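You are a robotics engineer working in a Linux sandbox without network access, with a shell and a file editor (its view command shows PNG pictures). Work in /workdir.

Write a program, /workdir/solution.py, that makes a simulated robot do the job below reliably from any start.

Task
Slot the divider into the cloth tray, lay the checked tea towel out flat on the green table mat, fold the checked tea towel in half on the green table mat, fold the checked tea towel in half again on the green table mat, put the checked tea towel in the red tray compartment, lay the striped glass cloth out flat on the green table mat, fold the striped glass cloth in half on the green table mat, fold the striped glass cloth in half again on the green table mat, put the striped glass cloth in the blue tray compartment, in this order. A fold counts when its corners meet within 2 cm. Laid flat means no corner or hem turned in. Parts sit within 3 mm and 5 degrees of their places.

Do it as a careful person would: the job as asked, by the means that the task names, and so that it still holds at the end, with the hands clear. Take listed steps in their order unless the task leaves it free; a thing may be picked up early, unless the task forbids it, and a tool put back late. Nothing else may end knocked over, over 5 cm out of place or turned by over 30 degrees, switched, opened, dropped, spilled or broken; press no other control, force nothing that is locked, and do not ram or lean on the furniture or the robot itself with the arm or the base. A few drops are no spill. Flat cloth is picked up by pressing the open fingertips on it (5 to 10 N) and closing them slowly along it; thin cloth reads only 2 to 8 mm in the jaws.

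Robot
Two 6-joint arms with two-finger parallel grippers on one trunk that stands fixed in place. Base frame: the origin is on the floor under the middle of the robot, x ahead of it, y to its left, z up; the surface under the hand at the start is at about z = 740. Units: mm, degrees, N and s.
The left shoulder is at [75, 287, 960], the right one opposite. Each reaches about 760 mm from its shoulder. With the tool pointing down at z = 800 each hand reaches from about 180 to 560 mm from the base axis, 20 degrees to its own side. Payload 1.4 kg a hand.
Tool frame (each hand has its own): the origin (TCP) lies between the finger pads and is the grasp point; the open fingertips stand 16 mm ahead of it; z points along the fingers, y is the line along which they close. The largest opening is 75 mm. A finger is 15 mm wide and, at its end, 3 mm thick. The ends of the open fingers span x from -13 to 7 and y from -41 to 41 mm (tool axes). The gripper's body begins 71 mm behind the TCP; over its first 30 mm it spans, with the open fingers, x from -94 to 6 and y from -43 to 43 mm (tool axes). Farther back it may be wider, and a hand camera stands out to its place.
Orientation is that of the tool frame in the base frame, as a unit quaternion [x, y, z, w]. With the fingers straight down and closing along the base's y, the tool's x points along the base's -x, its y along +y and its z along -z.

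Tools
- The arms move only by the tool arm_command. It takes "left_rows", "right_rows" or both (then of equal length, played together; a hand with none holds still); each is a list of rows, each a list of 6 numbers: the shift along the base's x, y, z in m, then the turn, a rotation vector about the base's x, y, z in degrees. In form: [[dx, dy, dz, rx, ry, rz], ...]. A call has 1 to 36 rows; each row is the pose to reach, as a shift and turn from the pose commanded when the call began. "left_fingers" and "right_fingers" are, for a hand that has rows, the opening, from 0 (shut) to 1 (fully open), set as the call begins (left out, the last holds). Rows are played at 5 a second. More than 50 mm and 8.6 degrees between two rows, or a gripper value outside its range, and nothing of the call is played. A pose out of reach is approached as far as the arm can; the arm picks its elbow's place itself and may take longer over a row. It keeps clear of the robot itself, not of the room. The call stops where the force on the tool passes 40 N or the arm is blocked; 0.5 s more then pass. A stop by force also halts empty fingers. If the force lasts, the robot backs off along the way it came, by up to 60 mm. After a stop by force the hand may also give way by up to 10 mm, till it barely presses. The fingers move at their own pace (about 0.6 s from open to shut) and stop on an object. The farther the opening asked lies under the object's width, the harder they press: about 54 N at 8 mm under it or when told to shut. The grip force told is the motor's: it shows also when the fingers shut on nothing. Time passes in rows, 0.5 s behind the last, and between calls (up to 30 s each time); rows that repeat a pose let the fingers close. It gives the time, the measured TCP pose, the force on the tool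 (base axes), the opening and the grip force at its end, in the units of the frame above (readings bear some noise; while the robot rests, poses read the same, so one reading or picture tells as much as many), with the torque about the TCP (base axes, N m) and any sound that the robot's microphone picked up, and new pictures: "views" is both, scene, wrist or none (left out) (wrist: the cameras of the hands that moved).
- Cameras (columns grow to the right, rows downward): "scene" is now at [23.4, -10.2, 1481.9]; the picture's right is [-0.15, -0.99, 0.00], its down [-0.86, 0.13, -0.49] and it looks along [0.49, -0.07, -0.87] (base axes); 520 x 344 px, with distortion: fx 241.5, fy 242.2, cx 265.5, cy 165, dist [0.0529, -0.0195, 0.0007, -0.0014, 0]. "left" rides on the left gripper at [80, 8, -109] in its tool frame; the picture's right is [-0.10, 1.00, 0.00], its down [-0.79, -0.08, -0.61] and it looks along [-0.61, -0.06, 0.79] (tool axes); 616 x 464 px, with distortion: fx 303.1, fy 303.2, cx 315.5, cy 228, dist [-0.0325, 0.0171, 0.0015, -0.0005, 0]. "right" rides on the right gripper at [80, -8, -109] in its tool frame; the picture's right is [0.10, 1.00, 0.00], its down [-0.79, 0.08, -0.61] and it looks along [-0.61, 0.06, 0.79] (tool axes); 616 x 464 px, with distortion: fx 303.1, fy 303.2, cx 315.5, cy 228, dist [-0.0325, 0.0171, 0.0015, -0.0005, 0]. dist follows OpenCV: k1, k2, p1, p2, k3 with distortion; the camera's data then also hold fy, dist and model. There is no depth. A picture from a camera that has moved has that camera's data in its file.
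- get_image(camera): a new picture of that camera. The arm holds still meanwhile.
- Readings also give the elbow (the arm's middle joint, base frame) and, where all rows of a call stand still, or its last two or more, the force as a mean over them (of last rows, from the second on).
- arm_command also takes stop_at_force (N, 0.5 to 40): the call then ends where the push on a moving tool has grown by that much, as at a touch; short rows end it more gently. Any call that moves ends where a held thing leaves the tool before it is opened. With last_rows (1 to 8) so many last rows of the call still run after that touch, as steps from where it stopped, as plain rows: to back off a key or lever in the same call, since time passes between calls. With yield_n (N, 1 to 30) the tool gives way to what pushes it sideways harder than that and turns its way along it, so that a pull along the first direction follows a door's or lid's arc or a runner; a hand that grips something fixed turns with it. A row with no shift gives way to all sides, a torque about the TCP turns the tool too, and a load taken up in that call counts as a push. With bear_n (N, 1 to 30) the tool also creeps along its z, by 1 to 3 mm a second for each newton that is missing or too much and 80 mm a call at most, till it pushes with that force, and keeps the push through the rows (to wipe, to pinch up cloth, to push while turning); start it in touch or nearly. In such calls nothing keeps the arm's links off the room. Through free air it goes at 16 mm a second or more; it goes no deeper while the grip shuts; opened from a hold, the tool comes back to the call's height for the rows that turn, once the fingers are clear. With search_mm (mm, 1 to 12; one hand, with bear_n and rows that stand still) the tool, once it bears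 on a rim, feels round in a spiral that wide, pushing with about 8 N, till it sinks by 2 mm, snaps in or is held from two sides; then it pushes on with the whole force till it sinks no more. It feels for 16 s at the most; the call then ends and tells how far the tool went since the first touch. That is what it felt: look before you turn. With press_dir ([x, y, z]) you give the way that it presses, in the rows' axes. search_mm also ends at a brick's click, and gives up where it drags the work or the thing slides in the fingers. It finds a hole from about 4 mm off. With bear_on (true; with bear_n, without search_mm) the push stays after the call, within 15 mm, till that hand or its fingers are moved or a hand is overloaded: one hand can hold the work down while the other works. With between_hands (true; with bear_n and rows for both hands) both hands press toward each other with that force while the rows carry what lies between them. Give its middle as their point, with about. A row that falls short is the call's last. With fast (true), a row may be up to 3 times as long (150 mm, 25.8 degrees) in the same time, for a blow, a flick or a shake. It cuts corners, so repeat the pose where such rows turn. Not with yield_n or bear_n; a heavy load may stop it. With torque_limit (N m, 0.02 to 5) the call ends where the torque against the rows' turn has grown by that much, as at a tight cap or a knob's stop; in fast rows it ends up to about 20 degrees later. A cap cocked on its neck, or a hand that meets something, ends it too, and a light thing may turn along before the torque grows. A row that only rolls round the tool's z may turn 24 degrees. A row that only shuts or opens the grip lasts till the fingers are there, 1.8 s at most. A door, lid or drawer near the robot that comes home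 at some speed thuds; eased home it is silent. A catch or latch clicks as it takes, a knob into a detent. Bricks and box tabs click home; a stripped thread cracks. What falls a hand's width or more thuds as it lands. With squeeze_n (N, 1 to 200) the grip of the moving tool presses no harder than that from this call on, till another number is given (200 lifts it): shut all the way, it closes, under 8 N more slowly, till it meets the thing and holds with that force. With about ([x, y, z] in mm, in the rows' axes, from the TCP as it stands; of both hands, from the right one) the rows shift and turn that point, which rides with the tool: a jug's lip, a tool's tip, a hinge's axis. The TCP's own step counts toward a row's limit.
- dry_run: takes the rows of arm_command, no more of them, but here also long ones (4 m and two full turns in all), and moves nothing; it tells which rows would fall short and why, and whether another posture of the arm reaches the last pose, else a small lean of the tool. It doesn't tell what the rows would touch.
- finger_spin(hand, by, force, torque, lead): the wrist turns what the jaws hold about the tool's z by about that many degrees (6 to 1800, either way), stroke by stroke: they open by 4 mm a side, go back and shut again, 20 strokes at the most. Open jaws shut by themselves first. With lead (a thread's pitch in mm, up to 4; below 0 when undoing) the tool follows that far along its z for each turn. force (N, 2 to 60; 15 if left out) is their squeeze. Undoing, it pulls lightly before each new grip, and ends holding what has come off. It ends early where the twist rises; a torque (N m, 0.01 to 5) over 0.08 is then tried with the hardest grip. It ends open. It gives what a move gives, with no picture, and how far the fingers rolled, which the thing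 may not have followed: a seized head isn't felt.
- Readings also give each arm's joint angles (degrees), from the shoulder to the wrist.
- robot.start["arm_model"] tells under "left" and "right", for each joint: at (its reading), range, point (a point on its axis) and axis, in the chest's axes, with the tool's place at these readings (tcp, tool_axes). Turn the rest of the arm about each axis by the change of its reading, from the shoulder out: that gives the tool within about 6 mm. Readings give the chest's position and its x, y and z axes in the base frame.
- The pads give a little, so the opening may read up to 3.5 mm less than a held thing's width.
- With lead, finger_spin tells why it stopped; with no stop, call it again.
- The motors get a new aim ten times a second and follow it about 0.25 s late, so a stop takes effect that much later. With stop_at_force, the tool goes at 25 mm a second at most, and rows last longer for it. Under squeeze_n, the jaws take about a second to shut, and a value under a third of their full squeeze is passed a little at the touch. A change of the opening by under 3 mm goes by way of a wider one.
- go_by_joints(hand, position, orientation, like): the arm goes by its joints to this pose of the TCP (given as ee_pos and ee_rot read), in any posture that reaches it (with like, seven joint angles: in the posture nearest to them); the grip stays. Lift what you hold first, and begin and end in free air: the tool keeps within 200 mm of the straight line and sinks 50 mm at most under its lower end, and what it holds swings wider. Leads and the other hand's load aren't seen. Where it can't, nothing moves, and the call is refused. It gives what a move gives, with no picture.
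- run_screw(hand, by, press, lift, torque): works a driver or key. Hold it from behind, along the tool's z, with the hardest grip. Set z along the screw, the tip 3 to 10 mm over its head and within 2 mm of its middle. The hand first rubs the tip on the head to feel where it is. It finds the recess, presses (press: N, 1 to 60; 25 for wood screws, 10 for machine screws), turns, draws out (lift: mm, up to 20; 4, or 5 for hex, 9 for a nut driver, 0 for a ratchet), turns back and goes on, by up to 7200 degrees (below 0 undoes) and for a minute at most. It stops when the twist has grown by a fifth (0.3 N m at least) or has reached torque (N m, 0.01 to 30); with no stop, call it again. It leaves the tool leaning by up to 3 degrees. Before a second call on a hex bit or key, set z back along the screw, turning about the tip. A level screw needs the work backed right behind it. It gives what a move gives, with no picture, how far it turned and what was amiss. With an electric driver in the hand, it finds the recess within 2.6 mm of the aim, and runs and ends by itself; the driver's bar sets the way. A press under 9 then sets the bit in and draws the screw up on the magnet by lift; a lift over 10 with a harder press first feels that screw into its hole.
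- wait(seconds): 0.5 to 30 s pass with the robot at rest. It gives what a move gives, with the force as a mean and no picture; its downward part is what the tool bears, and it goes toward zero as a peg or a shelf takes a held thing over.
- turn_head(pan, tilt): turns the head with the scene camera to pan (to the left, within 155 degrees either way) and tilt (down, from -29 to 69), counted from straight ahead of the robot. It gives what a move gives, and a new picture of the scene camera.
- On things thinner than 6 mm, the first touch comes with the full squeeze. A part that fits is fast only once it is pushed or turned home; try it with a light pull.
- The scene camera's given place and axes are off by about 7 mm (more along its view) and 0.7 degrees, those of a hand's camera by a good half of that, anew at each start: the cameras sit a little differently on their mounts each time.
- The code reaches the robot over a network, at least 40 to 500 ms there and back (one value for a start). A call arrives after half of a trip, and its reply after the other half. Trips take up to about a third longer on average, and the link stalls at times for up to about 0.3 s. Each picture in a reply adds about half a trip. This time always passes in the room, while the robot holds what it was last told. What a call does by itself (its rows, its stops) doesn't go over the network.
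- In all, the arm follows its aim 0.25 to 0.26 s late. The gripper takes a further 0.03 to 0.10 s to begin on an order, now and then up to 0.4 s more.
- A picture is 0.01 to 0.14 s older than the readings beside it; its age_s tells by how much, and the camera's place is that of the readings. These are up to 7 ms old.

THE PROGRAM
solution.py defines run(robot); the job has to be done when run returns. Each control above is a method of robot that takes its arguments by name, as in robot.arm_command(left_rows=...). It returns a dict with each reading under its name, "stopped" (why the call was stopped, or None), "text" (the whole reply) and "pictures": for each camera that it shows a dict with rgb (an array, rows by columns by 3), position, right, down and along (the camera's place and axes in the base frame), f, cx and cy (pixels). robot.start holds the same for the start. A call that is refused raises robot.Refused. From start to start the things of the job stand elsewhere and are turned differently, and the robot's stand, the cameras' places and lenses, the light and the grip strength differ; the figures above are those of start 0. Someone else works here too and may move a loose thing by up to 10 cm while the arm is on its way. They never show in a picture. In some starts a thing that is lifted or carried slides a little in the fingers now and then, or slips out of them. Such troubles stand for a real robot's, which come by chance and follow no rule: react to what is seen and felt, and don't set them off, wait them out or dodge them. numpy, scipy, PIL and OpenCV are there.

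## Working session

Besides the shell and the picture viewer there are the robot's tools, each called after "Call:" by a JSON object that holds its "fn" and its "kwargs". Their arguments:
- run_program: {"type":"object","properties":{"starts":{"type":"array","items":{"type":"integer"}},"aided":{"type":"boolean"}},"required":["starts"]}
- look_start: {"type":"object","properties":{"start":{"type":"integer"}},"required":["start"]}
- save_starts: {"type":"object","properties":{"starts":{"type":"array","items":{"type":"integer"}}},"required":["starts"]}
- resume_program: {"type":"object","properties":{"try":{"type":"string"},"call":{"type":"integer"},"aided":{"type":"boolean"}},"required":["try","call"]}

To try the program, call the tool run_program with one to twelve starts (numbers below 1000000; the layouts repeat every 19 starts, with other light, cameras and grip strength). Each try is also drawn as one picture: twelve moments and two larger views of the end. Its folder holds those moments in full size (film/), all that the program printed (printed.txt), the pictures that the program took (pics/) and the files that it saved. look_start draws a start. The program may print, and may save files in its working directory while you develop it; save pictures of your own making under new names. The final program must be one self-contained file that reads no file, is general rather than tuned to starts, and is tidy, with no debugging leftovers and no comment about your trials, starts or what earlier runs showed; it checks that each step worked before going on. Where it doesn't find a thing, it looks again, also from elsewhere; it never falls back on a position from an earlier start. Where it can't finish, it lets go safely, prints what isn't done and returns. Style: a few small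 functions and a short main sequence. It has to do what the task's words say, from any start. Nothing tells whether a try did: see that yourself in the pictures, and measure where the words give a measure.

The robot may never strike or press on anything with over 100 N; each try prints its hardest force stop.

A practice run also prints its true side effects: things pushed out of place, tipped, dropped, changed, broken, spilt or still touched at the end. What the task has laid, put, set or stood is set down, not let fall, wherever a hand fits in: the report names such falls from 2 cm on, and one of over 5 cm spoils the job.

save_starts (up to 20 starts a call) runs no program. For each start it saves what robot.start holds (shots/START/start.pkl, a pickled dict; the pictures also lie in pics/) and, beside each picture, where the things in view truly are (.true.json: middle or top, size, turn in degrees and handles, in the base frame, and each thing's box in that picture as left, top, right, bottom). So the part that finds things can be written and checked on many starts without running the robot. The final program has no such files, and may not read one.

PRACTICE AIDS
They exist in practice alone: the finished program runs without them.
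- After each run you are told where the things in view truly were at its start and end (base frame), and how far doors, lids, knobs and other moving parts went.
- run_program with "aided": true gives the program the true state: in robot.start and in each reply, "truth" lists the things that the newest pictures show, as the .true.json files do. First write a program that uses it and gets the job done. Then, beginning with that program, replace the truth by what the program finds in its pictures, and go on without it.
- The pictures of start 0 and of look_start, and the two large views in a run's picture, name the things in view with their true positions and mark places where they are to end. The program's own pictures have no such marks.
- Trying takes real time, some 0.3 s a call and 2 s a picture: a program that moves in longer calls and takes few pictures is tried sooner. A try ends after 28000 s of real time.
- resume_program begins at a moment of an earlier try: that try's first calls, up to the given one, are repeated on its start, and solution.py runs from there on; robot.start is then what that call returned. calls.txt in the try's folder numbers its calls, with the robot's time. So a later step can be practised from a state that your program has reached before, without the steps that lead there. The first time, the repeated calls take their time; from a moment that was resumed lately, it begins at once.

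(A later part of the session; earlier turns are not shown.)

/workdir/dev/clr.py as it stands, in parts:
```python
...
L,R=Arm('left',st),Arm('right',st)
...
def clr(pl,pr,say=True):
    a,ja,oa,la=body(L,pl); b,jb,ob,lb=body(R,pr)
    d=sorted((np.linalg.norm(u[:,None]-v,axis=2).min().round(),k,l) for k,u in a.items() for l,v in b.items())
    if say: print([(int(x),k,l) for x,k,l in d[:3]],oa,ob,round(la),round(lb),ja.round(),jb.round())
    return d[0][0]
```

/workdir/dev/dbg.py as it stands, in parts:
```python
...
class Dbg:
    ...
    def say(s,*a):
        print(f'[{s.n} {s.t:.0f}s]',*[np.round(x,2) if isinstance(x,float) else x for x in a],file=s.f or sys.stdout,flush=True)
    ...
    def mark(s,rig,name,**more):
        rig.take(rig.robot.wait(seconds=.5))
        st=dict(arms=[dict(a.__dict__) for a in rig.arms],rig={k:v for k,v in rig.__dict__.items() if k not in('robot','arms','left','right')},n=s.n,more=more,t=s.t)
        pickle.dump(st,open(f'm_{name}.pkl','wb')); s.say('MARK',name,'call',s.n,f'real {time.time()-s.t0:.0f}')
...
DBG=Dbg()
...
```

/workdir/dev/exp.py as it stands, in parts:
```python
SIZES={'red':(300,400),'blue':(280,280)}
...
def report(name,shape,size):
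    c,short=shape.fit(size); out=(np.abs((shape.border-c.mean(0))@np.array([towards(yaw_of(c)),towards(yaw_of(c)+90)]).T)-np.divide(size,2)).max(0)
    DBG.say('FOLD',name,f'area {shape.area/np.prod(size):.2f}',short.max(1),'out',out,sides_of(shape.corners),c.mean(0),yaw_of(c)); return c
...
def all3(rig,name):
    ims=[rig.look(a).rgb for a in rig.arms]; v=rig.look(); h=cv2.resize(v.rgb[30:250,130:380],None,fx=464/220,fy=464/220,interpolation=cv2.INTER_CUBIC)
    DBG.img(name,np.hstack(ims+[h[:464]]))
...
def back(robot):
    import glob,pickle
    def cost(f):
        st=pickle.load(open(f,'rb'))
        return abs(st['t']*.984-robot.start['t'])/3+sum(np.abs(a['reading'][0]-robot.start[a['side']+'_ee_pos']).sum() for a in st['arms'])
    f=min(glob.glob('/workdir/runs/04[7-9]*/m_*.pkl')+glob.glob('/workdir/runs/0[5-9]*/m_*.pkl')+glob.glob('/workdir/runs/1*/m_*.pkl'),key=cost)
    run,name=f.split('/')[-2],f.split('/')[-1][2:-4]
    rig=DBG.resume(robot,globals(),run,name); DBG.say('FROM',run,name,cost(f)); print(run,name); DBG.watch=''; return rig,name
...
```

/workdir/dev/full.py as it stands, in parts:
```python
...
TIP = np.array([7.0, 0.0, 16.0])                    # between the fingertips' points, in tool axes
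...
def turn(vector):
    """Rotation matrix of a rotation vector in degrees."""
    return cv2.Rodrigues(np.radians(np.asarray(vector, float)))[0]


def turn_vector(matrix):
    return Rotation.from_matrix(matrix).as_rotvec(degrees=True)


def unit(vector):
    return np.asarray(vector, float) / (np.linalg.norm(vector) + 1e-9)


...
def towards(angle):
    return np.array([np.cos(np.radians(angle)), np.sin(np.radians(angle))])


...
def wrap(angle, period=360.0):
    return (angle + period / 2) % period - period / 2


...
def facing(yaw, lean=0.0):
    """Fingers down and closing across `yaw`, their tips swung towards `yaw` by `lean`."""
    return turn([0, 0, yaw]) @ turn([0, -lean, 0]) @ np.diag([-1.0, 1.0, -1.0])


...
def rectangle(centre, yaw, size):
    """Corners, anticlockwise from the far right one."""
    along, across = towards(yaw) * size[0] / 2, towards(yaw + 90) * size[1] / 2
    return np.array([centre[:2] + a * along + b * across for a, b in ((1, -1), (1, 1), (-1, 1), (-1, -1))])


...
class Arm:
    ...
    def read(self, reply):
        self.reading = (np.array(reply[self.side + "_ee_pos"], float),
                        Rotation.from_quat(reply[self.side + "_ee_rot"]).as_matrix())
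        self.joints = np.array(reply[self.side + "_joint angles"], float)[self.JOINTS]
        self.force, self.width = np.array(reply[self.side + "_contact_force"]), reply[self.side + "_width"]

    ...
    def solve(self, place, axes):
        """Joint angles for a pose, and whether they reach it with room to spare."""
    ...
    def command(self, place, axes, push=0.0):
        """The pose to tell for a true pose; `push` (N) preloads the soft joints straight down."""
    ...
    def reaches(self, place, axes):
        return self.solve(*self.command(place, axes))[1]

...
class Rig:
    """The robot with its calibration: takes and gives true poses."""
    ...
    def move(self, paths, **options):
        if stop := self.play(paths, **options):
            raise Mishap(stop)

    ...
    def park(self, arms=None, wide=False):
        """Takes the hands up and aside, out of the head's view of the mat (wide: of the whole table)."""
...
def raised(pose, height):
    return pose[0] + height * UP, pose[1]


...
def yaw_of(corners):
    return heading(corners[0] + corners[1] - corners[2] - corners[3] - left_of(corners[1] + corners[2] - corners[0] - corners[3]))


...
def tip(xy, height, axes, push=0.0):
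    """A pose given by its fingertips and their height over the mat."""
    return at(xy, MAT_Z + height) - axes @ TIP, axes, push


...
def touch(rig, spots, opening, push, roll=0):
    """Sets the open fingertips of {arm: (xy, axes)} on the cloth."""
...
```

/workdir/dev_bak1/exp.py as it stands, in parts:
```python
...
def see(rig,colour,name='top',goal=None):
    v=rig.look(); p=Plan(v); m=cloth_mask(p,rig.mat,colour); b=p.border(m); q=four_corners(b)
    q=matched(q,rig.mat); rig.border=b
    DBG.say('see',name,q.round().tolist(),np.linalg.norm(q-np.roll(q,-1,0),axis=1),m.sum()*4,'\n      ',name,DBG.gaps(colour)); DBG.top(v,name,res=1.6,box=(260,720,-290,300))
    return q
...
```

```bash
cd /workdir; cat dev/exp.py dev/dbg.py dev/e31.py dev/build.py dev/t2.py dev/clr.py
```

```text
SIZES={'red':(300,400),'blue':(280,280)}
def cu_pose(arm,xy,d,lo=-20):
    for lean in range(lo,60,4):
        ax=facing(arm.bearing(xy),lean); cam=ax@arm.mount[1]
        place=at(xy,MAT_Z)-cam@unit([0,-0.26,1])*d-ax@arm.mount[0]
        if arm.reaches(place,ax): break
    return place,ax
def over(rig,xy,name,arm=None,r=135,d=340,res=1.):
    arm=arm or rig.right
    rig.play({arm:[raised(arm.aim,40),cu_pose(arm,xy,d)]},hold=2,fingers={arm:75},speed=240)
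    rx,ry=np.broadcast_to(r,2)
    DBG.top(rig.look(arm),name,res=res,z=745,box=(int(xy[0])-rx,int(xy[0])+rx,int(xy[1])-ry,int(xy[1])+ry))
def begin(robot):
    rig=Rig(DBG.wrap(robot)); DBG.watch=''
    rig.park(wide=True); find_mat(rig)
    for a in rig.arms: calibrate(rig,a); rig.park(wide=True)
    DBG.mark(rig,'cal'); return rig
def guarded(f):
    def g(robot):
        try: f(robot)
        except Exception:
            import traceback; DBG.say('CRASH',traceback.format_exc()[-900:])
    return g
def crop(rig,name,box=(170,50,380,230)):
    v=rig.look(); DBG.img(name,cv2.resize(v.rgb[box[1]:box[3],box[0]:box[2]],None,fx=1.6,fy=1.6,interpolation=cv2.INTER_CUBIC))
def report(name,shape,size):
    c,short=shape.fit(size); out=(np.abs((shape.border-c.mean(0))@np.array([towards(yaw_of(c)),towards(yaw_of(c)+90)]).T)-np.divide(size,2)).max(0)
    DBG.say('FOLD',name,f'area {shape.area/np.prod(size):.2f}',short.max(1),'out',out,sides_of(shape.corners),c.mean(0),yaw_of(c)); return c
def put(rig,q,tray,colour,mode,o=48,outside=8):
    R=rig.right; c=(tray[0]+tray[1][:,0]*FLOOR_AT[colour])[:2]; yaw=heading(tray[1][:,0]); y0=yaw_of(q)
    s=sides_of(q); size=(s[1]+s[3])/2,(s[0]+s[2])/2; G=rectangle(c,yaw,size)
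    w={'A':[.5,0,0,.5],'E':[.5,0,0,.5],'C':[.5,0,0,.5],'B':[0,0,.5,.5],'D':[0,0,0,1]}[mode]
    e=np.dot(w,q); out=unit(e-q.mean(0)); inner=o-outside+(14 if mode=='D' else 0)
    a=e-out*(inner-o/2); g=np.dot(w,G); lay=unit(g-c); L=2*np.linalg.norm(g-c)-inner
    if mode=='C': lay=-lay; g=2*c-g
    b=g-lay*(inner-5); hy=heading(out)+90
    lean=next(l for l in range(0,48,3) if R.reaches(*tip(b,10,facing(hy+yaw-y0,l))[:2]) or l==45) if mode!='B' else 0
    ax=stance(R,a,hy,lean); bx=turn([0,0,yaw-y0])@ax
    DBG.say('PUT',mode,a,b,lean,L)
    pinch(rig,{R:(a,turn(5*np.r_[left_of(out),0])@ax)},o,least=2.5)
    if mode=='A':
        rig.move({R:[tip(a,20,ax),tip(a+45*out+[(b-a)[0]*.4,0],85,ax),tip(b-130*lay,85,bx),tip(b-30*lay,60,bx),tip(b,30,bx),tip(b,14,bx)]},speed=90,hold=1)
    else:
        rig.move({R:[tip(a,20,ax),tip(a-out*L*.6,L*.8,ax),tip(a-out*L*.7,L+85,ax)]},speed=100)
        rig.move({R:[tip(b-lay*(L-5),L+85,bx),tip(b-lay*(L-5),L+25,bx)]},speed=120,hold=3); crop(rig,'hang'+mode,(250,40,460,220))
        rig.move({R:[tip(b-lay*(L-10),L,bx),tip(b-lay*L*.25,L*.28+5,bx),tip(b-5*lay,20,bx),tip(b,13,bx)]},speed=80,hold=1)
    rig.grip({R:22}); rig.move({R:[(R.aim[0]+at(20*lay,2),R.aim[1]),(R.aim[0]+at(22*lay,60),R.aim[1])]},speed=60)
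    over(rig,c,'put'+mode)
def both(rig,name):
    DBG.img(name,np.hstack([rig.look(a).rgb[0:400,130:500] for a in rig.arms]))
def tilted(axes,lay,a): return turn(a*np.r_[left_of(lay),0])@axes
def corner_cu(rig,xy,name):
    L=rig.left; rig.play({L:[raised(L.aim,40),cu_pose(L,xy,200,10)]},hold=2,fingers={L:75},speed=240)
    DBG.top(rig.look(L),name,res=.45,z=744,box=(int(xy[0])-60,int(xy[0])+60,int(xy[1])-60,int(xy[1])+60))
def again(robot,run):
    rig=DBG.resume(robot,globals(),run,'cal'); DBG.watch=''; DBG.n=500; rig.take(robot.start)
    for a in rig.arms: a.told,a.aim,a.push,a.adrift=a.reading,a.pose,0.,True
    rig.park(); return rig
def off(rig,arms,lay,mode=0):
    base={a:a.aim for a in arms}
    def go(steps,**k): rig.move({a:[(p+at(d*lay,z),ax) for d,z in steps] for a,(p,ax) in base.items()},**k)
    go([(6,0)],speed=30,hold=1,fingers=dict.fromkeys(arms,18)); go([(36,22)],speed=60); go([(42,60)],speed=100,fingers=dict.fromkeys(arms,45))
def wtops(rig,name,c,rx=190,ry=150,res=1.):
    import dbg; ims=[]
    for a in rig.arms:
        v=rig.look(a); im=dbg.topview(v,z=743,res=res,box=(int(c[0])-rx,int(c[0])+rx,int(c[1])-ry,int(c[1])+ry))
        for b in rig.arms:
            p=b.pose[0]+b.pose[1]@TIP; cv2.drawMarker(im,(int((int(c[1])+ry-p[1])/res),int((int(c[0])+rx-p[0])/res)),(255,255,0),1,9)
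        ims.append(im)
    DBG.img(name,np.hstack(ims))
def all3(rig,name):
    ims=[rig.look(a).rgb for a in rig.arms]; v=rig.look(); h=cv2.resize(v.rgb[30:250,130:380],None,fx=464/220,fy=464/220,interpolation=cv2.INTER_CUBIC)
    DBG.img(name,np.hstack(ims+[h[:464]]))
def folded(rig,colour,shape,size,share):
    n='half' if share[0]==1 else 'quarter'
    q=report(n,shape,size)
    if n=='half': over(rig,q.mean(0)-[25,0],'half',rig.left,(195,135),450,1.3)
    else: over(rig,q.mean(0),'quarter'); rig.park(); corner_cu(rig,q[1],'corner')
    rig.park(); DBG.mark(rig,n+colour)
DBG.folded=folded; DBG.over=over; DBG.both=both; DBG.all3=all3; DBG.watch=''
def back(robot):
    import glob,pickle
    def cost(f):
        st=pickle.load(open(f,'rb'))
        return abs(st['t']*.984-robot.start['t'])/3+sum(np.abs(a['reading'][0]-robot.start[a['side']+'_ee_pos']).sum() for a in st['arms'])
    f=min(glob.glob('/workdir/runs/04[7-9]*/m_*.pkl')+glob.glob('/workdir/runs/0[5-9]*/m_*.pkl')+glob.glob('/workdir/runs/1*/m_*.pkl'),key=cost)
    run,name=f.split('/')[-2],f.split('/')[-1][2:-4]
    rig=DBG.resume(robot,globals(),run,name); DBG.say('FROM',run,name,cost(f)); print(run,name); DBG.watch=''; return rig,name
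def edge(rig,shape,opening=48,outside=8,T=4.2,prog=False,push=7,share=.5,pics=True,name=''):
    arm=rig.right; c=shape.corners; out=towards(yaw_of(c)-90)
    mid=share*c[3]+(1-share)*c[0]; e=shape.span(mid-50*out,mid)[1]+2*out
    base=stance(arm,e-[0,0],yaw_of(c),9)
    def ax(w): return turn(np.degrees(np.arcsin(min(.42,T/(w if prog else opening))))*at(left_of(out),0))@base
    inner=opening-outside; ims=[]; zs=[]
    def pic():
        if pics: ims.append(rig.look(arm).rgb[60:260,175:455])
    def note(): p,a=arm.pose; t=[(p+a@(TIP+[0,s*arm.width/2,0])) for s in (1,-1)]; zs.append(f'{arm.width:.0f}:{t[0][2]-741:.1f}/{t[1][2]-741:.1f}@{(e-t[0][:2])@out:.0f}')
    touch(rig,{arm:(e-(inner-opening/2)*out,ax(opening))},opening,push); note(); pic()
    ws=np.linspace(opening,8,round((opening-8)/8)+1)[1:]
    for k,w in enumerate(ws):
        rig.play({arm:[tip(e-(inner+4-w/2)*out,2,ax(w),push)]},hold=1,fingers={arm:w},squeeze_n=200); note()
        if k==len(ws)//2: pic()
    rig.grip({arm:0},squeeze=50); pic(); w=arm.width
    start=e-(inner-2)*out
    rig.move({arm:[tip(start,20,ax(8)),tip(start+10*out,70,base)]},speed=90,hold=1); pic()
    if pics: DBG.img('edge'+name,np.hstack(ims+[cv2.resize(dbg.topview(rig.look(),res=1.3,box=(int(e[0])-130,int(e[0])+130,int(e[1])-60,int(e[1])+240)),(230,200))]))
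    DBG.say('EDGE',name,*zs,w,arm.width)
    return start,out,base
def edge_back(rig,start,out,base):
    arm=rig.right
    rig.move({arm:[tip(start+22*out,30,base),tip(start+30*out,8,base)]},speed=80,hold=1); sweep_off(rig,[arm],out)
import dbg

def tent(rig):
    ims=[rig.look(a).rgb[30:270,175:455] for a in rig.arms]; DBG.img('tent',np.hstack(ims+[dbg.topview(rig.look(),res=1.5,box=(300,660,-220,100))]))
    DBG.say('TENT',[a.pose[0]+a.pose[1]@TIP for a in rig.arms],[a.width for a in rig.arms])
DBG.tent=tent; DBG.crop=crop
def edges(rig,spots,opening=52,outside=12,T=1.8,push=7,name='',pics=True,lag=4,cap=10,step=8):
    # spots {arm:(edge,out,axes)}
    inner=opening-outside; ims={a:[] for a in spots}; zs={a:[] for a in spots}
    def ax(a,w): e,out,base=spots[a]; return turn(min(cap,np.degrees(T/w))*at(left_of(out),0))@base
    def pic():
        if pics:
            for a in spots: ims[a].append(rig.look(a).rgb[70:260,215:415])
    def note():
        for arm,(e,out,_) in spots.items():
            p,a=arm.pose; t=sorted([(p+a@(TIP+[0,s*arm.width/2,0])) for s in (1,-1)],key=lambda q:q[:2]@out); zs[arm].append(f'{arm.width:.0f}:{t[0][2]-741:.1f}/{t[1][2]-741:.1f}@{(e-t[0][:2])@out:.0f}')
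    touch(rig,{a:(e-(inner-opening/2)*out,ax(a,opening)) for a,(e,out,_) in spots.items()},opening,push); note(); pic()
    ws=np.arange(opening-step,9,-step)
    for k,w in enumerate(ws):
        rig.play({a:[tip(e-(inner+lag-w/2)*out,2,ax(a,w),push)] for a,(e,out,_) in spots.items()},hold=1,fingers=dict.fromkeys(spots,w),squeeze_n=200); note()
        if k==len(ws)//2: pic()
    rig.grip(dict.fromkeys(spots,0),squeeze=50); pic(); note()
    held={a:(e-(inner-4)*out,base) for a,(e,out,base) in spots.items()}
    rig.move({a:[tip(xy,15,b),tip(xy-8*spots[a][1],45,b)] for a,(xy,b) in held.items()},speed=90,hold=1); pic()
    if pics: DBG.img('edge'+name,np.hstack([i for a in spots for i in ims[a]]))
    for a in spots: DBG.say('EDGE',name,a.side,*zs[a],a.width)
    return held
def near_spots(rig,shape,size,inset=22,lean=None):
    c=shape.corners; a=towards(yaw_of(c)); spots={}; ends={}
    l,r=shape.span(c[2]+30*a,c[3]+30*a); fl,fr=shape.span(c[1]-30*a,c[0]-30*a)
    for arm,n,f in zip(rig.arms,(l,r),(fl,fr)):
        n,f=[p-arm.sign*inset*left_of(a) for p in (n,f)]; e0,e1=shape.span(n,f)
        spots[arm]=(e0-2*a,-a,stance(arm,e0+15*a,heading(a)-arm.sign*90,lean or (24 if size[1]>180 else 38))); ends[arm]=e1+2*a
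    return spots,ends,a
def flip(rig,spots,ends,held,a,short=0):
    def path(arm,steps):
        xy,b=held[arm]; depth=np.linalg.norm(xy-spots[arm][0]); goal=ends[arm]-(depth+short)*a; r=np.linalg.norm(goal-xy)/2
        return [tip(xy+(goal-xy)*s,h0+h*r,b) for s,h,h0 in steps]
    rig.move({arm:path(arm,[(.2,.55,0),(.5,.88,0),(.8,.5,0),(.97,0,20),(1,0,9)]) for arm in held},speed=90,hold=1)
    both(rig,'landed')
    sweep_off(rig,held,a)
def side_cu(rig,xy,name):
    L=rig.left; ax=facing(-62,24); cam=ax@L.mount[1]
    place=at(xy,MAT_Z)-cam@unit([0,-0.42,1])*170-ax@L.mount[0]; place[2]=max(place[2],790)
    rig.play({L:[raised(L.aim,40),(place+[0,0,40],ax),(place,ax)]},hold=2,fingers={L:75},speed=240)
    v=rig.look(L); u,w=v.pixels(at(xy,745))[0].astype(int); u=np.clip(u,130,480); w=np.clip(w,70,390); DBG.img(name,cv2.resize(v.rgb[w-70:w+70,u-130:u+130],None,fx=2,fy=2,interpolation=cv2.INTER_CUBIC))
import pickle, sys, os, time, cv2, numpy as np
np.set_printoptions(precision=1,suppress=True,linewidth=200)
class Proxy:
    def __init__(s,robot,d): s._r=robot; s._d=d; s.start=robot.start; s.Refused=robot.Refused
    def __getattr__(s,n):
        f=getattr(s._r,n)
        def g(**k):
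            s._d.n+=1
            r=f(**k)
            if 't' in r: s._d.t=r['t']
            if r.get('truth'): s._d.truth.update({t['name']:t for t in r['truth']})
            return r
        return g
class Dbg:
    def __init__(s): s.n=0; s.t=0; s.truth={}; s.f=None; s.t0=time.time(); s.k=0
    def wrap(s,robot):
        s.f=open('log.txt','w'); s.truth.update({t['name']:t for t in robot.start.get('truth',[])}); return Proxy(robot,s)
    def say(s,*a):
        print(f'[{s.n} {s.t:.0f}s]',*[np.round(x,2) if isinstance(x,float) else x for x in a],file=s.f or sys.stdout,flush=True)
    def keep(s,name,o):
        if s.f: pickle.dump(o,open(f'k_{name}.pkl','wb'))
    def img(s,name,rgb):
        if s.f: cv2.imwrite(f'x_{s.n:03d}_{name}.png',np.ascontiguousarray(rgb[...,::-1]))
        else: s.last=rgb
    def moved(s,rig,arms,reply):
        k=2
        while sys._getframe(k).f_code.co_name in('move','carry','go','<lambda>'): k+=1
        who=sys._getframe(k).f_code.co_name
        if who in('grip','park','jump'): who=sys._getframe(k+1).f_code.co_name+'.'+who
        s.say('  .',who,*[f"|{a.side[0]} {a.pose[0]} e{a.pose[0]-a.aim[0]} Fz{a.force[2]:.0f} w{a.width} t{np.degrees(a.pose[1][2,1]):.1f}" for a in arms],reply['stopped'] or '')
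        extra=[l for l in reply['text'].split('\n') if not l.startswith(('left_','right_','chest','head','t:','stops so')) and 'joints allow' not in l]
        if extra: s.say('    !',extra)
    def view(s,rig,name,view):
        if not s.f: return
        pickle.dump(dict(view.__dict__,truth=dict(s.truth),mat=rig.mat),open(f'v_{s.n:03d}_{name}.pkl','wb')); s.img(name,view.rgb)
        c=[f"{n[:7]} {np.array(t['corners']).astype(int).tolist()} top {t['top_z']}" for n,t in s.truth.items() if 'corners' in t and n[:7] in getattr(s,'watch','checked striped')]
        if c: s.say('  pic',name,*c)
    def gaps(s,dye):
        t=s.truth.get({'red':'checked tea towel','blue':'striped glass cloth'}[dye])
        if not t: return ''
        c=np.array(t['corners'])[:,:2]; d=np.linalg.norm(c[:,None]-c,axis=2)
        pr=min((((0,1),(2,3)),((0,3),(1,2))),key=lambda p:d[p[0]]+d[p[1]])
        return f"TRUE pairs {[(c[a]-c[b]).astype(int).tolist() for a,b in pr]} all {d.max():.0f} top {t['top_z']} c {c.astype(int).tolist()}"
    def box(s,view,rays,corners):
        im=np.ascontiguousarray(view.rgb.copy())
        for i in range(8):
            for j in (1,2,4):
                if not i&j: cv2.polylines(im,[np.round(view.pixels(np.linspace(corners[i],corners[i+j],12))*16).astype(np.int32)],False,(0,255,255),1,cv2.LINE_8,4)
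        for u,v in view.pixels(view.place+100*rays@view.axes.T).round().astype(int): im[v%im.shape[0],u%im.shape[1]]=(255,0,255)
        s.img('box',im)
    def mark(s,rig,name,**more):
        rig.take(rig.robot.wait(seconds=.5))
        st=dict(arms=[dict(a.__dict__) for a in rig.arms],rig={k:v for k,v in rig.__dict__.items() if k not in('robot','arms','left','right')},n=s.n,more=more,t=s.t)
        pickle.dump(st,open(f'm_{name}.pkl','wb')); s.say('MARK',name,'call',s.n,f'real {time.time()-s.t0:.0f}')
    def resume(s,robot,G,run,name):
        st=pickle.load(open(f'/workdir/runs/{run}/m_{name}.pkl','rb'))
        rig=G['Rig'].__new__(G['Rig']); rig.robot=s.wrap(robot); rig.__dict__.update(st['rig']); s.n=st['n']; s.t=st['t']
        s.say('resume',robot.start.get('t'),st['t'],robot.start.get('left_ee_pos'),st['arms'][0]['reading'][0],robot.start.get('right_ee_pos'),st['arms'][1]['reading'][0])
        rig.arms=tuple(G['Arm'].__new__(G['Arm']) for _ in range(2))
        for a,d in zip(rig.arms,st['arms']): a.push=0.; a.adrift=False; a.__dict__.update(d)
        rig.left,rig.right=rig.arms; s.more=st['more']
        return rig
DBG=Dbg()
def topview(view,z=741,res=1.5,box=(250,880,-300,450)):
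    X,Y=np.meshgrid(np.arange(box[1],box[0],-res),np.arange(box[3],box[2],-res),indexing='ij')
    uv=view.pixels(np.c_[X.ravel(),Y.ravel(),np.full(X.size,z)]).reshape(*X.shape,2).astype(np.float32)
    im=cv2.remap(view.rgb,uv[...,0],uv[...,1],cv2.INTER_CUBIC)
    for x in range(300,box[1],100):
        for y in range(-600,box[3],100):
            u,v=int((box[3]-y)/res),int((box[1]-x)/res); cv2.drawMarker(im,(u,v),(0,0,0),0,5)
    return im
Dbg.top=lambda s,view,name='top',**k: s.img(name,topview(view,**k))
Dbg.shot=lambda s,rig,arm=None: rig.look(arm)
def variant(n,tag):
    for k in range(1000):
        try: os.close(os.open(f'/workdir/dev/lock/{tag}_{k}',os.O_CREAT|os.O_EXCL)); return k%n
        except FileExistsError: pass
Dbg.variant=lambda s,n,tag: variant(n,tag)
Dbg.hook=lambda s,*a: None

def wtops(s,rig,name,c,rx=190,ry=150,res=1.):
    ims=[]
    for a in rig.arms:
        v=rig.look(a); im=topview(v,z=743,res=res,box=(int(c[0])-rx,int(c[0])+rx,int(c[1])-ry,int(c[1])+ry))
        for b in rig.arms:
            p=b.pose[0]+b.pose[1]@np.array([7,0,16.]); cv2.drawMarker(im,(int((int(c[1])+ry-p[1])/res),int((int(c[0])+rx-p[0])/res)),(255,255,0),1,9)
        ims.append(im)
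    s.img(name,np.hstack(ims))
Dbg.wtops=wtops
Dbg.o=[1,1,0,0]; Dbg.yaw1=-10
exec(open('/workdir/dev/exp.py').read())
@guarded
def run(robot):
    rig,name=back(robot); colour='red'; size=SIZES[colour]
    for a in rig.arms: a.read(robot.start); a.told,a.aim,a.push,a.adrift=a.reading,a.pose,0.,True
    shape=lay_flat(rig,colour,size); fold_sideways(rig,shape,size); size=np.multiply(size,(1,.5))
    shape=see(rig,colour); goal=report('half',shape,size); DBG.mark(rig,'halfred')
    for n,k in enumerate((dict(),dict(opening=42,T=2.5,push=10),dict(opening=64,T=1.5))):
        spots,ends,a=near_spots(rig,shape,size); held=edges(rig,spots,name=str(n),**k)
        rig.move({arm:[tip(xy+2*a,8,b)] for arm,(xy,b) in held.items()},speed=60,hold=1); sweep_off(rig,held,-a)
        shape=see(rig,colour); goal=report('half',shape,size); over(rig,goal.mean(0)-[25,0],'half',rig.left,(195,135),450,1.3); rig.park()
    spots,ends,a=near_spots(rig,shape,size); held=edges(rig,spots,name='f'); flip(rig,spots,ends,held,a)
    shape=see(rig,colour); q=report('quarter',shape,size*(.5,1)); over(rig,q.mean(0),'quarter'); rig.park(); corner_cu(rig,q[1],'corner')
import sys,glob,re
parts=sorted(glob.glob('/workdir/dev/p[0-9]_*.py'))
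if sys.argv[1]=='final':
    s='\n\n'.join(open(p).read() for p in parts)
    s=''.join(l for l in s.splitlines(True) if '#DBG' not in l)
    open('/workdir/solution.py','w').write(s)
else:
    s='\n\n'.join(open(p).read() for p in parts)
    s="import sys; sys.path.insert(0,'/workdir/dev')\nfrom dbg import DBG\n"+s
    open('/workdir/dev/full.py','w').write(s)
    if sys.argv[1]!='lib':
        if sys.argv[1]!='dev': s+='\n\n'+open(sys.argv[1]).read()
        open('/workdir/solution.py','w').write(s)
exec(open('/workdir/dev/clr.py').read())
print(L.limits.T,R.limits.T); print(L.points.round(),L.tcp.round(),L.axes.round(2))
def sidegrip(arm,phi,elev=35,yaw=0,cam=1):
    # fingers towards the cloth's middle; phi: flip angle about y
    z=np.array([0,-arm.sign,0.]); x=np.array([-cam,0,0.]); ax=np.c_[x,np.cross(z,x),z]
    c=np.cos(np.radians(phi))
    ax=turn([arm.sign*elev*c,0,0])@turn([0,0,-arm.sign*yaw])@ax
    return turn([0,phi,0])@ax
for cam in (1,-1):
  for arm,y in ((L,25),(R,-140)):
    for yaw in (0,15):
        print(arm.side,'cam',cam,'yaw',yaw)
        for phi in range(0,181,30):
            p=np.array([395-138*np.cos(np.radians(phi)),y,745+125*np.sin(np.radians(phi))]); ax=sidegrip(arm,phi,35,yaw,cam)
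            j,ok=arm.solve(p-ax@TIP,ax); print('  ',phi,ok,j.round(),ax[:,2].round(2),ax[:,0].round(2))
exec(open('/workdir/dev/off.py').read())
st=pickle.load(open('/workdir/shots/1/start.pkl','rb'))
L,R=Arm('left',st),Arm('right',st)
def body(a,pose):
    ax=a.leaned(pose[0],pose[1]); j,ok=a.solve(*a.command(pose[0],ax)); p,t,pts,_=a.chain(j)
    seg={'up':(pts[1],pts[2]),'fore':(pts[2],pts[3]),'w1':(pts[3],pts[4]),'w2':(pts[4],p-t[:,2]*80),'cam':(p+t@[0,0,-109],p+t@[80,0,-109]),'body':(p+t@[0,0,-100],p+t@[-60,0,-100])}
    return {k:np.linspace(*v,12) for k,v in seg.items()},j,ok,np.linalg.norm(turn_vector(ax@pose[1].T))
def clr(pl,pr,say=True):
    a,ja,oa,la=body(L,pl); b,jb,ob,lb=body(R,pr)
    d=sorted((np.linalg.norm(u[:,None]-v,axis=2).min().round(),k,l) for k,u in a.items() for l,v in b.items())
    if say: print([(int(x),k,l) for x,k,l in d[:3]],oa,ob,round(la),round(lb),ja.round(),jb.round())
    return d[0][0]
```

```bash
cd /workdir; cat > dev/e32.py <<'EOF'
exec(open('/workdir/dev/exp.py').read())
def dry(rig,paths):
    call={}
    for arm,path in paths.items():
        call[arm.side+'_rows']=[np.r_[(p-arm.told[0])/1000,turn_vector(a@arm.told[1].T)].tolist() for p,a in path]
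    return rig.robot.dry_run(**call)['text']
def front(arm,lean,tilt): return turn([0,-tilt,0])@facing(-90*arm.sign,lean)
@guarded
def run(robot):
    rig=Rig(DBG.wrap(robot)); rig.park()
    for arm in rig.arms:
      for y in (arm.sign*50-50,arm.sign*85-50,arm.sign*50,arm.sign*85):
        for lean in (10,25,40,55):
            for tilt in (25,35,45):
                ax=front(arm,lean,tilt); xy=np.array([258,y])
                j,ok=arm.solve(*tip(xy,-5,ax)[:2])
                t=dry(rig,{arm:[tip(xy+[40,0],120,ax)[:2],tip(xy,40,ax)[:2],tip(xy,-5,ax)[:2]]})
                DBG.say(arm.side,y,lean,tilt,ok,j.round(),t[:230].replace('\n',' '))
EOF
python3 dev/build.py dev/e32.py; cat dev/lg.sh
```

```text
#!/bin/bash
# lg.sh RUN [regex]
for d in $(ls -d /workdir/runs/$1_*); do echo "== ${d##*/}"; grep -hE "${2:-flat\?|FOLD|MISHAP|CRASH|TROUBLE|VARI}" $d/log.txt | sed -E 's/\.[0-9]?([] ])/\1/g; s/  */ /g; s/\[ /[/g; s/ \]/]/g' | cut -c1-140; done
```

Call:
{"fn": "run_program", "kwargs": {"starts": [1]}}

```text
start 1: the program ran to its end; ended at 45 s after 97 calls; force stops 0; side effects: none; picture: runs/062_start1/film.png
truly, at the start (base frame, mm): cloth tray middle [502.0, -422.0, 760.0], turned -91.0 degrees; tray divider middle [465.0, -266.0, 766.0], turned -3.0 degrees; checked tea towel middle [607.0, 301.0, 754.0]; green table mat top [575.0, -30.0, 741.0], turned -90.0 degrees; red tray compartment top [600.0, -423.0, 746.0], turned -91.0 degrees; striped glass cloth middle [398.0, 305.0, 750.0]; blue tray compartment top [404.0, -420.0, 746.0], turned -91.0 degrees
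truly, at the end (base frame, mm): cloth tray middle [502.0, -422.0, 760.0], turned -91.0 degrees; tray divider middle [465.0, -266.0, 766.0], turned -3.0 degrees; checked tea towel middle [607.0, 301.0, 754.0]; green table mat top [575.0, -30.0, 741.0], turned -90.0 degrees; red tray compartment top [600.0, -423.0, 746.0], turned -91.0 degrees; striped glass cloth middle [398.0, 305.0, 750.0]; blue tray compartment top [404.0, -420.0, 746.0], turned -91.0 degrees; lemon curd jar middle [385.0, -660.0, 766.0], turned -90.0 degrees; shortbread box middle [505.0, -660.0, 756.0], turned 3.0 degrees; plum jam jar middle [375.0, -755.0, 766.0], turned -90.0 degrees
```

```bash
cd /workdir; cut -c1-260 runs/062_start1/log.txt | sed -E 's/\.([] ])/\1/g; s/  */ /g' | awk 'NR<=52'
```

```text
[1 2s] run.park |l [320.3 357.3 957.6] e[-3.7 1.2 -2.4] Fz-1 w75.1 t0.0 |r [ 324 -354.4 958.3] e[-0 1.8 -1.7] Fz-0 w74.9 t-0.2 
[2 2s] left 0 10 25 True [ 70 34 124 4 109 -26] left hand would fall short: row 2, 3 (row 2: the arm would meet the robot's body; short by 12.0 mm and 0.0 degrees; no clear posture reaches the last pose from here; it does with the tool turned by [1.0,
[3 2s] left 0 10 35 True [ 74 35 127 -4 120 -25] left hand would fall short: row 2, 3 (row 2: the arm would meet the robot's body; short by 33.0 mm and 0.0 degrees; no clear posture reaches the last pose from here; it does with the tool turned by [10.0
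[4 2s] left 0 10 45 True [ 78 39 129 -12 130 -25] left hand would fall short: row 2, 3 (row 2: the arm would meet the robot's body; short by 49.0 mm and 0.0 degrees; no clear posture reaches the last pose from here; it does with the tool turned by [18.0
[5 2s] left 0 25 25 True [ 66 28 140 -21 100 -33] left hand would fall short: row 2, 3 (row 2: the arm would meet the robot's body; short by 13.0 mm and 0.0 degrees; no clear posture reaches the last pose from here; it does with the tool turned by [5.0,
[6 2s] left 0 25 35 True [ 71 31 143 -32 111 -34] left hand would fall short: row 2, 3 (row 2: the arm would meet the robot's body; short by 34.0 mm and 0.0 degrees; no clear posture reaches the last pose from here)
[7 2s] left 0 25 45 True [ 76 37 145 -44 121 -36] left hand would fall short: row 2, 3 (row 2: the arm would meet the robot's body; short by 53.0 mm and 0.0 degrees; no clear posture reaches the last pose from here)
[8 2s] left 0 40 25 True [ 61 29 152 -48 88 -38] left hand would fall short: row 2, 3 (row 2: the arm would meet the robot's body; short by 14.0 mm and 0.0 degrees; no clear posture reaches the last pose from here; it does with the tool turned by [8.0,
[9 2s] left 0 40 35 True [ 66 35 155 -61 98 -41] left hand would fall short: row 2, 3 (row 2: the arm would meet the robot's body; short by 36.0 mm and 0.0 degrees; no clear posture reaches the last pose from here)
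[10 2s] left 0 40 45 True [ 71 44 157 -76 108 -45] left hand would fall short: row 2, 3 (row 2: the arm would meet the robot's body; short by 53.0 mm and 0.0 degrees; no clear posture reaches the last pose from here)
[11 2s] left 0 55 25 True [ 53 41 160 -77 72 -41] left hand would fall short: row 2, 3 (row 2: the arm would meet the robot's body; short by 16.0 mm and 0.0 degrees; no clear posture reaches the last pose from here; it does with the tool turned by [10.
[12 2s] left 0 55 35 False [ 58 49 162 -85 81 -46] left hand would fall short: row 2, 3 (row 2: the arm would meet the robot's body; short by 36.0 mm and 0.0 degrees; no clear posture reaches the last pose from here)
[13 2s] left 0 55 45 False [ 62 56 165 -85 89 -51] left hand would fall short: row 2, 3 (row 2: the arm would meet the robot's body; short by 55.0 mm and 0.0 degrees; no clear posture reaches the last pose from here)
[14 2s] left 35 10 25 True [ 67 29 133 -2 108 -28] left hand would fall short: row 2, 3 (row 2: the arm would meet the robot's body; short by 12.0 mm and 0.0 degrees; no clear posture reaches the last pose from here; it does with the tool turned by [1.
[15 2s] left 35 10 35 True [ 72 31 136 -10 119 -27] left hand would fall short: row 2, 3 (row 2: the arm would meet the robot's body; short by 33.0 mm and 0.0 degrees; no clear posture reaches the last pose from here; it does with the tool turned by [10
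[16 2s] left 35 10 45 True [ 77 36 138 -19 130 -26] left hand would fall short: row 2, 3 (row 2: the arm would meet the robot's body; short by 49.0 mm and 0.0 degrees; no clear posture reaches the last pose from here; it does with the tool turned by [18
[17 2s] left 35 25 25 True [ 63 24 148 -26 99 -35] left hand would fall short: row 2, 3 (row 2: the arm would meet the robot's body; short by 13.0 mm and 0.0 degrees; no clear posture reaches the last pose from here; it does with the tool turned by [5.
[18 2s] left 35 25 35 True [ 69 28 152 -38 109 -36] left hand would fall short: row 2, 3 (row 2: the arm would meet the robot's body; short by 34.0 mm and 0.0 degrees; no clear posture reaches the last pose from here)
[19 2s] left 35 25 45 True [ 74 36 154 -51 120 -38] left hand would fall short: row 2, 3 (row 2: the arm would meet the robot's body; short by 53.0 mm and 0.0 degrees; no clear posture reaches the last pose from here)
[20 2s] left 35 40 25 True [ 56 27 159 -53 85 -41] left hand would fall short: row 2, 3 (row 2: the arm would meet the robot's body; short by 14.0 mm and 0.0 degrees; no clear posture reaches the last pose from here; it does with the tool turned by [8.
[21 2s] left 35 40 35 True [ 62 35 163 -69 95 -43] left hand would fall short: row 2, 3 (row 2: the arm would meet the robot's body; short by 36.0 mm and 0.0 degrees; no clear posture reaches the last pose from here)
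[22 2s] left 35 40 45 False [ 68 47 164 -85 105 -47] left hand would fall short: row 2, 3 (row 2: the arm would meet the robot's body; short by 53.0 mm and 0.0 degrees; no clear posture reaches the last pose from here)
[23 2s] left 35 55 25 True [ 47 42 165 -83 67 -44] left hand would fall short: row 2, 3 (row 2: the arm would meet the robot's body; short by 16.0 mm and 0.0 degrees; no clear posture reaches the last pose from here; it does with the tool turned by [10
[24 2s] left 35 55 35 False [ 52 51 169 -85 76 -48] left hand would fall short: row 2, 3 (row 2: the arm would meet the robot's body; short by 36.0 mm and 0.0 degrees; no clear posture reaches the last pose from here)
[25 2s] left 35 55 45 False [ 57 60 172 -85 84 -53] left hand would fall short: row 2, 3 (row 2: the arm would meet the robot's body; short by 55.0 mm and 0.0 degrees; no clear posture reaches the last pose from here)
[26 2s] left 50 10 25 True [ 66 27 136 -4 108 -29] left hand would fall short: row 2, 3 (row 2: the arm would meet the robot's body; short by 12.0 mm and 0.0 degrees; no clear posture reaches the last pose from here; it does with the tool turned by [1.
[27 2s] left 50 10 35 True [ 71 30 140 -13 119 -28] left hand would fall short: row 2, 3 (row 2: the arm would meet the robot's body; short by 33.0 mm and 0.0 degrees; no clear posture reaches the last pose from here; it does with the tool turned by [10
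[28 2s] left 50 10 45 True [ 76 35 142 -22 129 -27] left hand would fall short: row 2, 3 (row 2: the arm would meet the robot's body; short by 49.0 mm and 0.0 degrees; no clear posture reaches the last pose from here; it does with the tool turned by [18
[29 2s] left 50 25 25 True [ 61 23 151 -28 98 -37] left hand would fall short: row 2, 3 (row 2: the arm would meet the robot's body; short by 13.0 mm and 0.0 degrees; no clear posture reaches the last pose from here; it does with the tool turned by [5.
[30 2s] left 50 25 35 True [ 67 27 155 -41 109 -37] left hand would fall short: row 2, 3 (row 2: the arm would meet the robot's body; short by 34.0 mm and 0.0 degrees; no clear posture reaches the last pose from here)
[31 2s] left 50 25 45 True [ 73 36 157 -55 119 -39] left hand would fall short: row 2, 3 (row 2: the arm would meet the robot's body; short by 53.0 mm and 0.0 degrees; no clear posture reaches the last pose from here)
[32 2s] left 50 40 25 True [ 54 27 162 -55 83 -42] left hand would fall short: row 2, 3 (row 2: the arm would meet the robot's body; short by 14.0 mm and 0.0 degrees; no clear posture reaches the last pose from here; it does with the tool turned by [8.
[33 2s] left 50 40 35 True [ 60 36 166 -73 93 -45] left hand would fall short: row 2, 3 (row 2: the arm would meet the robot's body; short by 36.0 mm and 0.0 degrees; no clear posture reaches the last pose from here)
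[34 2s] left 50 40 45 False [ 66 48 167 -85 104 -48] left hand would fall short: row 2, 3 (row 2: the arm would meet the robot's body; short by 53.0 mm and 0.0 degrees; no clear posture reaches the last pose from here)
[35 2s] left 50 55 25 False [ 44 43 167 -85 65 -46] left hand would fall short: row 2, 3 (row 2: the arm would meet the robot's body; short by 16.0 mm and 0.0 degrees; no clear posture reaches the last pose from here; it does with the tool turned by [1
[36 2s] left 50 55 35 False [ 49 53 172 -85 73 -50] left hand would fall short: row 2, 3 (row 2: the arm would meet the robot's body; short by 36.0 mm and 0.0 degrees; no clear posture reaches the last pose from here)
[37 2s] left 50 55 45 False [ 54 64 172 -85 81 -55] left hand would fall short: row 2, 3 (row 2: the arm would meet the robot's body; short by 55.0 mm and 0.0 degrees; no clear posture reaches the last pose from here)
[38 2s] left 85 10 25 True [ 63 23 144 -9 107 -32] left hand would fall short: row 2, 3 (row 2: the arm would meet the robot's body; short by 12.0 mm and 0.0 degrees; no clear posture reaches the last pose from here; it does with the tool turned by [1.
[39 2s] left 85 10 35 True [ 69 26 148 -19 118 -30] left hand would fall short: row 2, 3 (row 2: the arm would meet the robot's body; short by 33.0 mm and 0.0 degrees; no clear posture reaches the last pose from here; it does with the tool turned by [10
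[40 2s] left 85 10 45 True [ 74 32 151 -30 129 -29] left hand would fall short: row 2, 3 (row 2: the arm would meet the robot's body; short by 49.0 mm and 0.0 degrees; no clear posture reaches the last pose from here; it does with the tool turned by [18
[41 2s] left 85 25 25 True [ 57 20 158 -32 95 -40] left hand would fall short: row 2, 3 (row 2: the arm would meet the robot's body; short by 13.0 mm and 0.0 degrees; no clear posture reaches the last pose from here; it does with the tool turned by [5.
[42 2s] left 85 25 35 True [ 64 26 163 -48 106 -40] left hand would fall short: row 2, 3 (row 2: the arm would meet the robot's body; short by 34.0 mm and 0.0 degrees; no clear posture reaches the last pose from here)
[43 2s] left 85 25 45 True [ 70 37 165 -65 117 -41] left hand would fall short: row 2, 3 (row 2: the arm would meet the robot's body; short by 53.0 mm and 0.0 degrees; no clear posture reaches the last pose from here)
[44 2s] left 85 40 25 True [ 48 26 168 -59 79 -47] left hand would fall short: row 2, 3 (row 2: the arm would meet the robot's body; short by 14.0 mm and 0.0 degrees; no clear posture reaches the last pose from here; it does with the tool turned by [8.
[45 2s] left 85 40 35 True [ 54 39 172 -82 89 -48] left hand would fall short: row 2, 3 (row 2: the arm would meet the robot's body; short by 36.0 mm and 0.0 degrees; no clear posture reaches the last pose from here)
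[46 2s] left 85 40 45 False [ 61 54 172 -85 99 -51] left hand would fall short: row 2, 3 (row 2: the arm would meet the robot's body; short by 53.0 mm and 0.0 degrees; no clear posture reaches the last pose from here)
[47 2s] left 85 55 25 False [ 35 45 172 -85 58 -52] left hand would fall short: row 2, 3 (row 2: the arm would meet the robot's body; short by 16.0 mm and 0.0 degrees; no clear posture reaches the last pose from here; it does with the tool turned by [1
[48 2s] left 85 55 35 False [ 40 59 172 -85 65 -55] left hand would fall short: row 2, 3 (row 2: joint 3 at its end (1 is at the shoulder); short by 45.0 mm and 0.0 degrees; no clear posture reaches the last pose from here)
[49 2s] left 85 55 45 False [ 45 73 172 -85 73 -58] left hand would fall short: row 2, 3 (row 2: joint 3 at its end (1 is at the shoulder); short by 84.0 mm and 0.0 degrees; no clear posture reaches the last pose from here)
[50 2s] right -100 10 25 True [ 62 22 148 -11 106 -34] right hand would fall short: row 2, 3 (row 2: the arm would meet the robot's body; short by 12.0 mm and 0.0 degrees; no clear posture reaches the last pose from here; it does with the tool turned by
[51 2s] right -100 10 35 True [ 68 25 152 -22 117 -32] right hand would fall short: row 2, 3 (row 2: the arm would meet the robot's body; short by 33.0 mm and 0.0 degrees; no clear posture reaches the last pose from here; it does with the tool turned by
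[52 2s] right -100 10 45 True [ 73 32 154 -33 128 -30] right hand would fall short: row 2, 3 (row 2: the arm would meet the robot's body; short by 49.0 mm and 0.0 degrees; no clear posture reaches the last pose from here; it does with the tool turned by
```

```bash
cd /workdir; cat > dev/t3.py <<'EOF'
exec(open('/workdir/dev/clr.py').read())
def side(arm,e,th,psi=0): return facing(-arm.sign*(90-psi),90-e)@turn([0,0,-arm.sign*(th-90)])
for y in (82,52):
  for e in (35,45,55):
    for psi in (-15,0,12):
        out=[]
        for th in (0,10,20,30,40):
            ax=side(L,e,th,psi); j,ok=L.solve(np.array([268,y,740])-ax@TIP,ax)
            if ok: break
        print(y,e,psi,'th',th,ok,j.round(),ax[:,1].round(2),ax[:,0].round(2))
print()
for th,e in ((30,45),(50,35),(70,25),(90,20),(90,10),(110,25),(130,35),(160,40),(180,40)):
    for y in (82,52):
        ax=side(L,e,th); ph=np.radians(th); p=np.array([400-135*np.cos(ph),y,745+120*np.sin(ph)]); j,ok=L.solve(p-ax@TIP,ax)
        ar=side(R,e,th); 
        print(th,e,y,ok,j.round(),end=' '); clr((p-ax@TIP,ax),(p*[1,-1,1]-ar@TIP,ar),False); print(clr((p-ax@TIP,ax),(p*[1,-1,1]-ar@TIP,ar),False))
EOF
python3 dev/build.py lib; python3 dev/t3.py
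```

```text
82 35 -15 th 40 False [  22.   29.  151.  -10.   36. -115.] [ 0.5 -0.6  0.6] [ 0.8  0.2 -0.5]
82 35 0 th 30 True [  27.   34.  165.  -52.   43. -108.] [ 0.5 -0.5  0.7] [ 0.9  0.3 -0.4]
82 35 12 th 20 True [ 35.  47. 171. -85.  56. -98.] [ 0.5 -0.5  0.8] [ 0.9  0.4 -0.3]
82 45 -15 th 40 False [  28.   23.  151.   -7.   46. -115.] [ 0.5 -0.7  0.5] [ 0.9  0.2 -0.5]
82 45 0 th 30 True [  33.   24.  162.  -35.   54. -107.] [ 0.5 -0.6  0.6] [ 0.9  0.3 -0.3]
82 45 12 th 10 True [  39.   32.  169.  -59.   64. -110.] [ 0.3 -0.7  0.7] [ 0.9  0.3 -0.1]
82 55 -15 th 40 False [  35.   20.  149.   -2.   57. -115.] [ 0.5 -0.8  0.4] [ 0.9  0.3 -0.4]
82 55 0 th 30 True [  39.   18.  157.  -19.   64. -105.] [ 0.5 -0.7  0.5] [ 0.9  0.4 -0.3]
82 55 12 th 10 True [  44.   21.  163.  -34.   71. -109.] [ 0.3 -0.8  0.6] [ 0.9  0.3 -0.1]
52 35 -15 th 40 False [  29.   30.  151.  -20.   37. -115.] [ 0.5 -0.6  0.6] [ 0.8  0.2 -0.5]
52 35 0 th 20 True [  34.   39.  164.  -61.   47. -110.] [ 0.3 -0.5  0.8] [ 0.9  0.2 -0.3]
52 35 12 th 20 True [ 43.  46. 168. -83.  62. -92.] [ 0.5 -0.5  0.8] [ 0.9  0.4 -0.3]
52 45 -15 th 40 True [  34.   25.  149.  -12.   48. -113.] [ 0.5 -0.7  0.5] [ 0.9  0.2 -0.5]
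52 45 0 th 20 True [  39.   27.  160.  -40.   57. -111.] [ 0.3 -0.7  0.7] [ 0.9  0.2 -0.2]
52 45 12 th 0 True [  45.   35.  166.  -61.   67. -114.] [ 0.1 -0.7  0.7] [ 1.   0.2 -0. ]
52 55 -15 th 40 True [  41.   22.  146.   -4.   59. -110.] [ 0.5 -0.8  0.4] [ 0.9  0.3 -0.4]
52 55 0 th 20 True [  45.   21.  155.  -22.   66. -110.] [ 0.3 -0.8  0.5] [ 0.9  0.3 -0.2]
52 55 12 th 0 True [  49.   24.  160.  -36.   74. -115.] [ 0.2 -0.8  0.6] [ 1.   0.2 -0. ]

30 45 82 True [  31.    2.  157.   -6.   53. -110.] 278.0
30 45 52 True [  37.    5.  154.  -10.   56. -103.] 218.0
50 35 82 True [ 22.   3. 148.   0.  41. -94.] 294.0
50 35 52 True [ 29.   5. 147.  -7.  44. -86.] 233.0
70 25 82 True [ 15.  11. 137.   3.  29. -78.] 320.0
70 25 52 True [ 20.  12. 138.  -6.  32. -69.] 260.0
90 20 82 True [ 11.  22. 122.   9.  23. -61.] 335.0
90 20 52 True [ 15.  23. 123.  -2.  25. -51.] 275.0
90 10 82 True [  8.  26. 128. -11.  13. -51.] 350.0
90 10 52 True [ 13.  27. 130. -29.  16. -37.] 289.0
110 25 82 True [ 10.  34. 101.  24.  27. -47.] 320.0
110 25 52 True [ 14.  34. 102.  16.  29. -39.] 260.0
130 35 82 True [ 11.  47.  78.  39.  37. -31.] 294.0
130 35 52 True [ 15.  48.  78.  34.  38. -25.] 234.0
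160 40 82 True [10. 68. 51. 49. 41. -5.] 307.0
160 40 52 True [13. 69. 50. 46. 42. -0.] 247.0
180 40 82 True [ 8. 79. 43. 49. 41. 13.] 310.0
180 40 52 True [12. 79. 42. 45. 41. 18.] 250.0
```

```bash
cd /workdir; cat >> dev/exp.py <<'EOF'
def side(arm,e,th,psi=0,yaw=0): return facing(yaw-arm.sign*(90-psi),90-e)@turn([0,0,-arm.sign*(th-90)])
def dry(rig,paths):
    call={}
    for arm,path in paths.items():
        call[arm.side+'_rows']=[np.r_[(p-arm.told[0])/1000,turn_vector(a@arm.told[1].T)].tolist() for p,a in [arm.command(*q[:2]) for q in path]]
    return rig.robot.dry_run(**call)['text']
def pull(rig,corners,goal,depth=60):
    arm=rig.right
    start,end=[c[2:].mean(0)+depth*towards(yaw_of(c)) for c in (corners,goal)]
    touch(rig,{arm:(start,facing(yaw_of(corners)))},70,4)
    rig.move({arm:[tip(end+5*unit(end-start),2,facing(yaw_of(goal)),4)]},speed=60,hold=1)
    rig.move({arm:[raised(arm.pose,50)]},speed=100)
def fresh(rig,robot):
    for a in rig.arms: a.read(robot.start); a.told,a.aim,a.push,a.adrift=a.reading,a.pose,0.,True
EOF
cat > dev/e33.py <<'EOF'
exec(open('/workdir/dev/exp.py').read())
@guarded
def run(robot):
    rig,name=back(robot); colour='red'; size=np.multiply(SIZES[colour],(1,.5)); fresh(rig,robot)
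    L,R=rig.arms; DBG.say('mat',rig.mat)
    for arm in rig.arms:
        for y in (82,52):
            for e,psi,th in ((45,0,30),(45,10,20),(55,0,30),(55,10,20),(35,0,30)):
                ax=side(arm,e,th,psi); xy=np.array([268,arm.sign*y])
                DBG.say(arm.side,y,e,psi,th,arm.reaches(*tip(xy,-5,ax)[:2]),dry(rig,{arm:[tip(xy+[60,0],120,ax),tip(xy,40,ax),tip(xy,-5,ax)]})[:150])
    for hang_ in (20,28,36):
        shape=see(rig,colour); c=report('half',shape,size)
        far=c[:2].mean(0); 
        goal=rectangle(np.array([275-hang_+150,0.]),0,size)
        pull(rig,c,goal)
        ims=[]
        rig.move({a:[raised(a.aim,30),tip([285,a.sign*150],60,side(a,50,90))] for a in rig.arms},hold=2,fingers=dict.fromkeys(rig.arms,60))
        all3(rig,f'hang{hang_}')
        DBG.mark(rig,f'over{hang_}')
EOF
python3 dev/build.py dev/e33.py; grep -n MARK runs/061_start137/log.txt
```

```text
32:[137 257s] MARK halfred call 137 real 122
```

Call:
{"fn": "resume_program", "kwargs": {"try": "061_start137", "call": 137}}

```text
start 137: the program ran to its end; ended at 328 s after 58 calls; force stops 0; side effects: none; picture: runs/063_start137/film.png
truly, at the start (base frame, mm): cloth tray middle [499.0, -427.0, 760.0], turned -89.0 degrees; tray divider middle [570.0, -261.0, 766.0], turned -1.0 degrees; checked tea towel middle [607.0, 301.0, 754.0]; green table mat top [575.0, -30.0, 741.0], turned -90.0 degrees; red tray compartment top [597.0, -425.0, 746.0], turned -89.0 degrees; striped glass cloth middle [398.0, 305.0, 750.0]; blue tray compartment top [401.0, -428.0, 746.0], turned -89.0 degrees; lemon curd jar middle [385.0, -660.0, 766.0], turned -90.0 degrees; plum jam jar middle [375.0, -755.0, 766.0], turned -90.0 degrees; shortbread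 box middle [505.0, -660.0, 756.0], turned 3.0 degrees; fudge box middle [490.0, -750.0, 755.0], turned -4.0 degrees
truly, at the end (base frame, mm): cloth tray middle [499.0, -427.0, 760.0], turned -89.0 degrees; tray divider middle [498.0, -426.0, 772.0], turned -89.0 degrees; checked tea towel middle [382.0, 6.0, 740.0]; green table mat top [575.0, -30.0, 741.0], turned -90.0 degrees; red tray compartment top [597.0, -425.0, 746.0], turned -89.0 degrees; striped glass cloth middle [399.0, 304.0, 750.0]
061_start137 halfred
```

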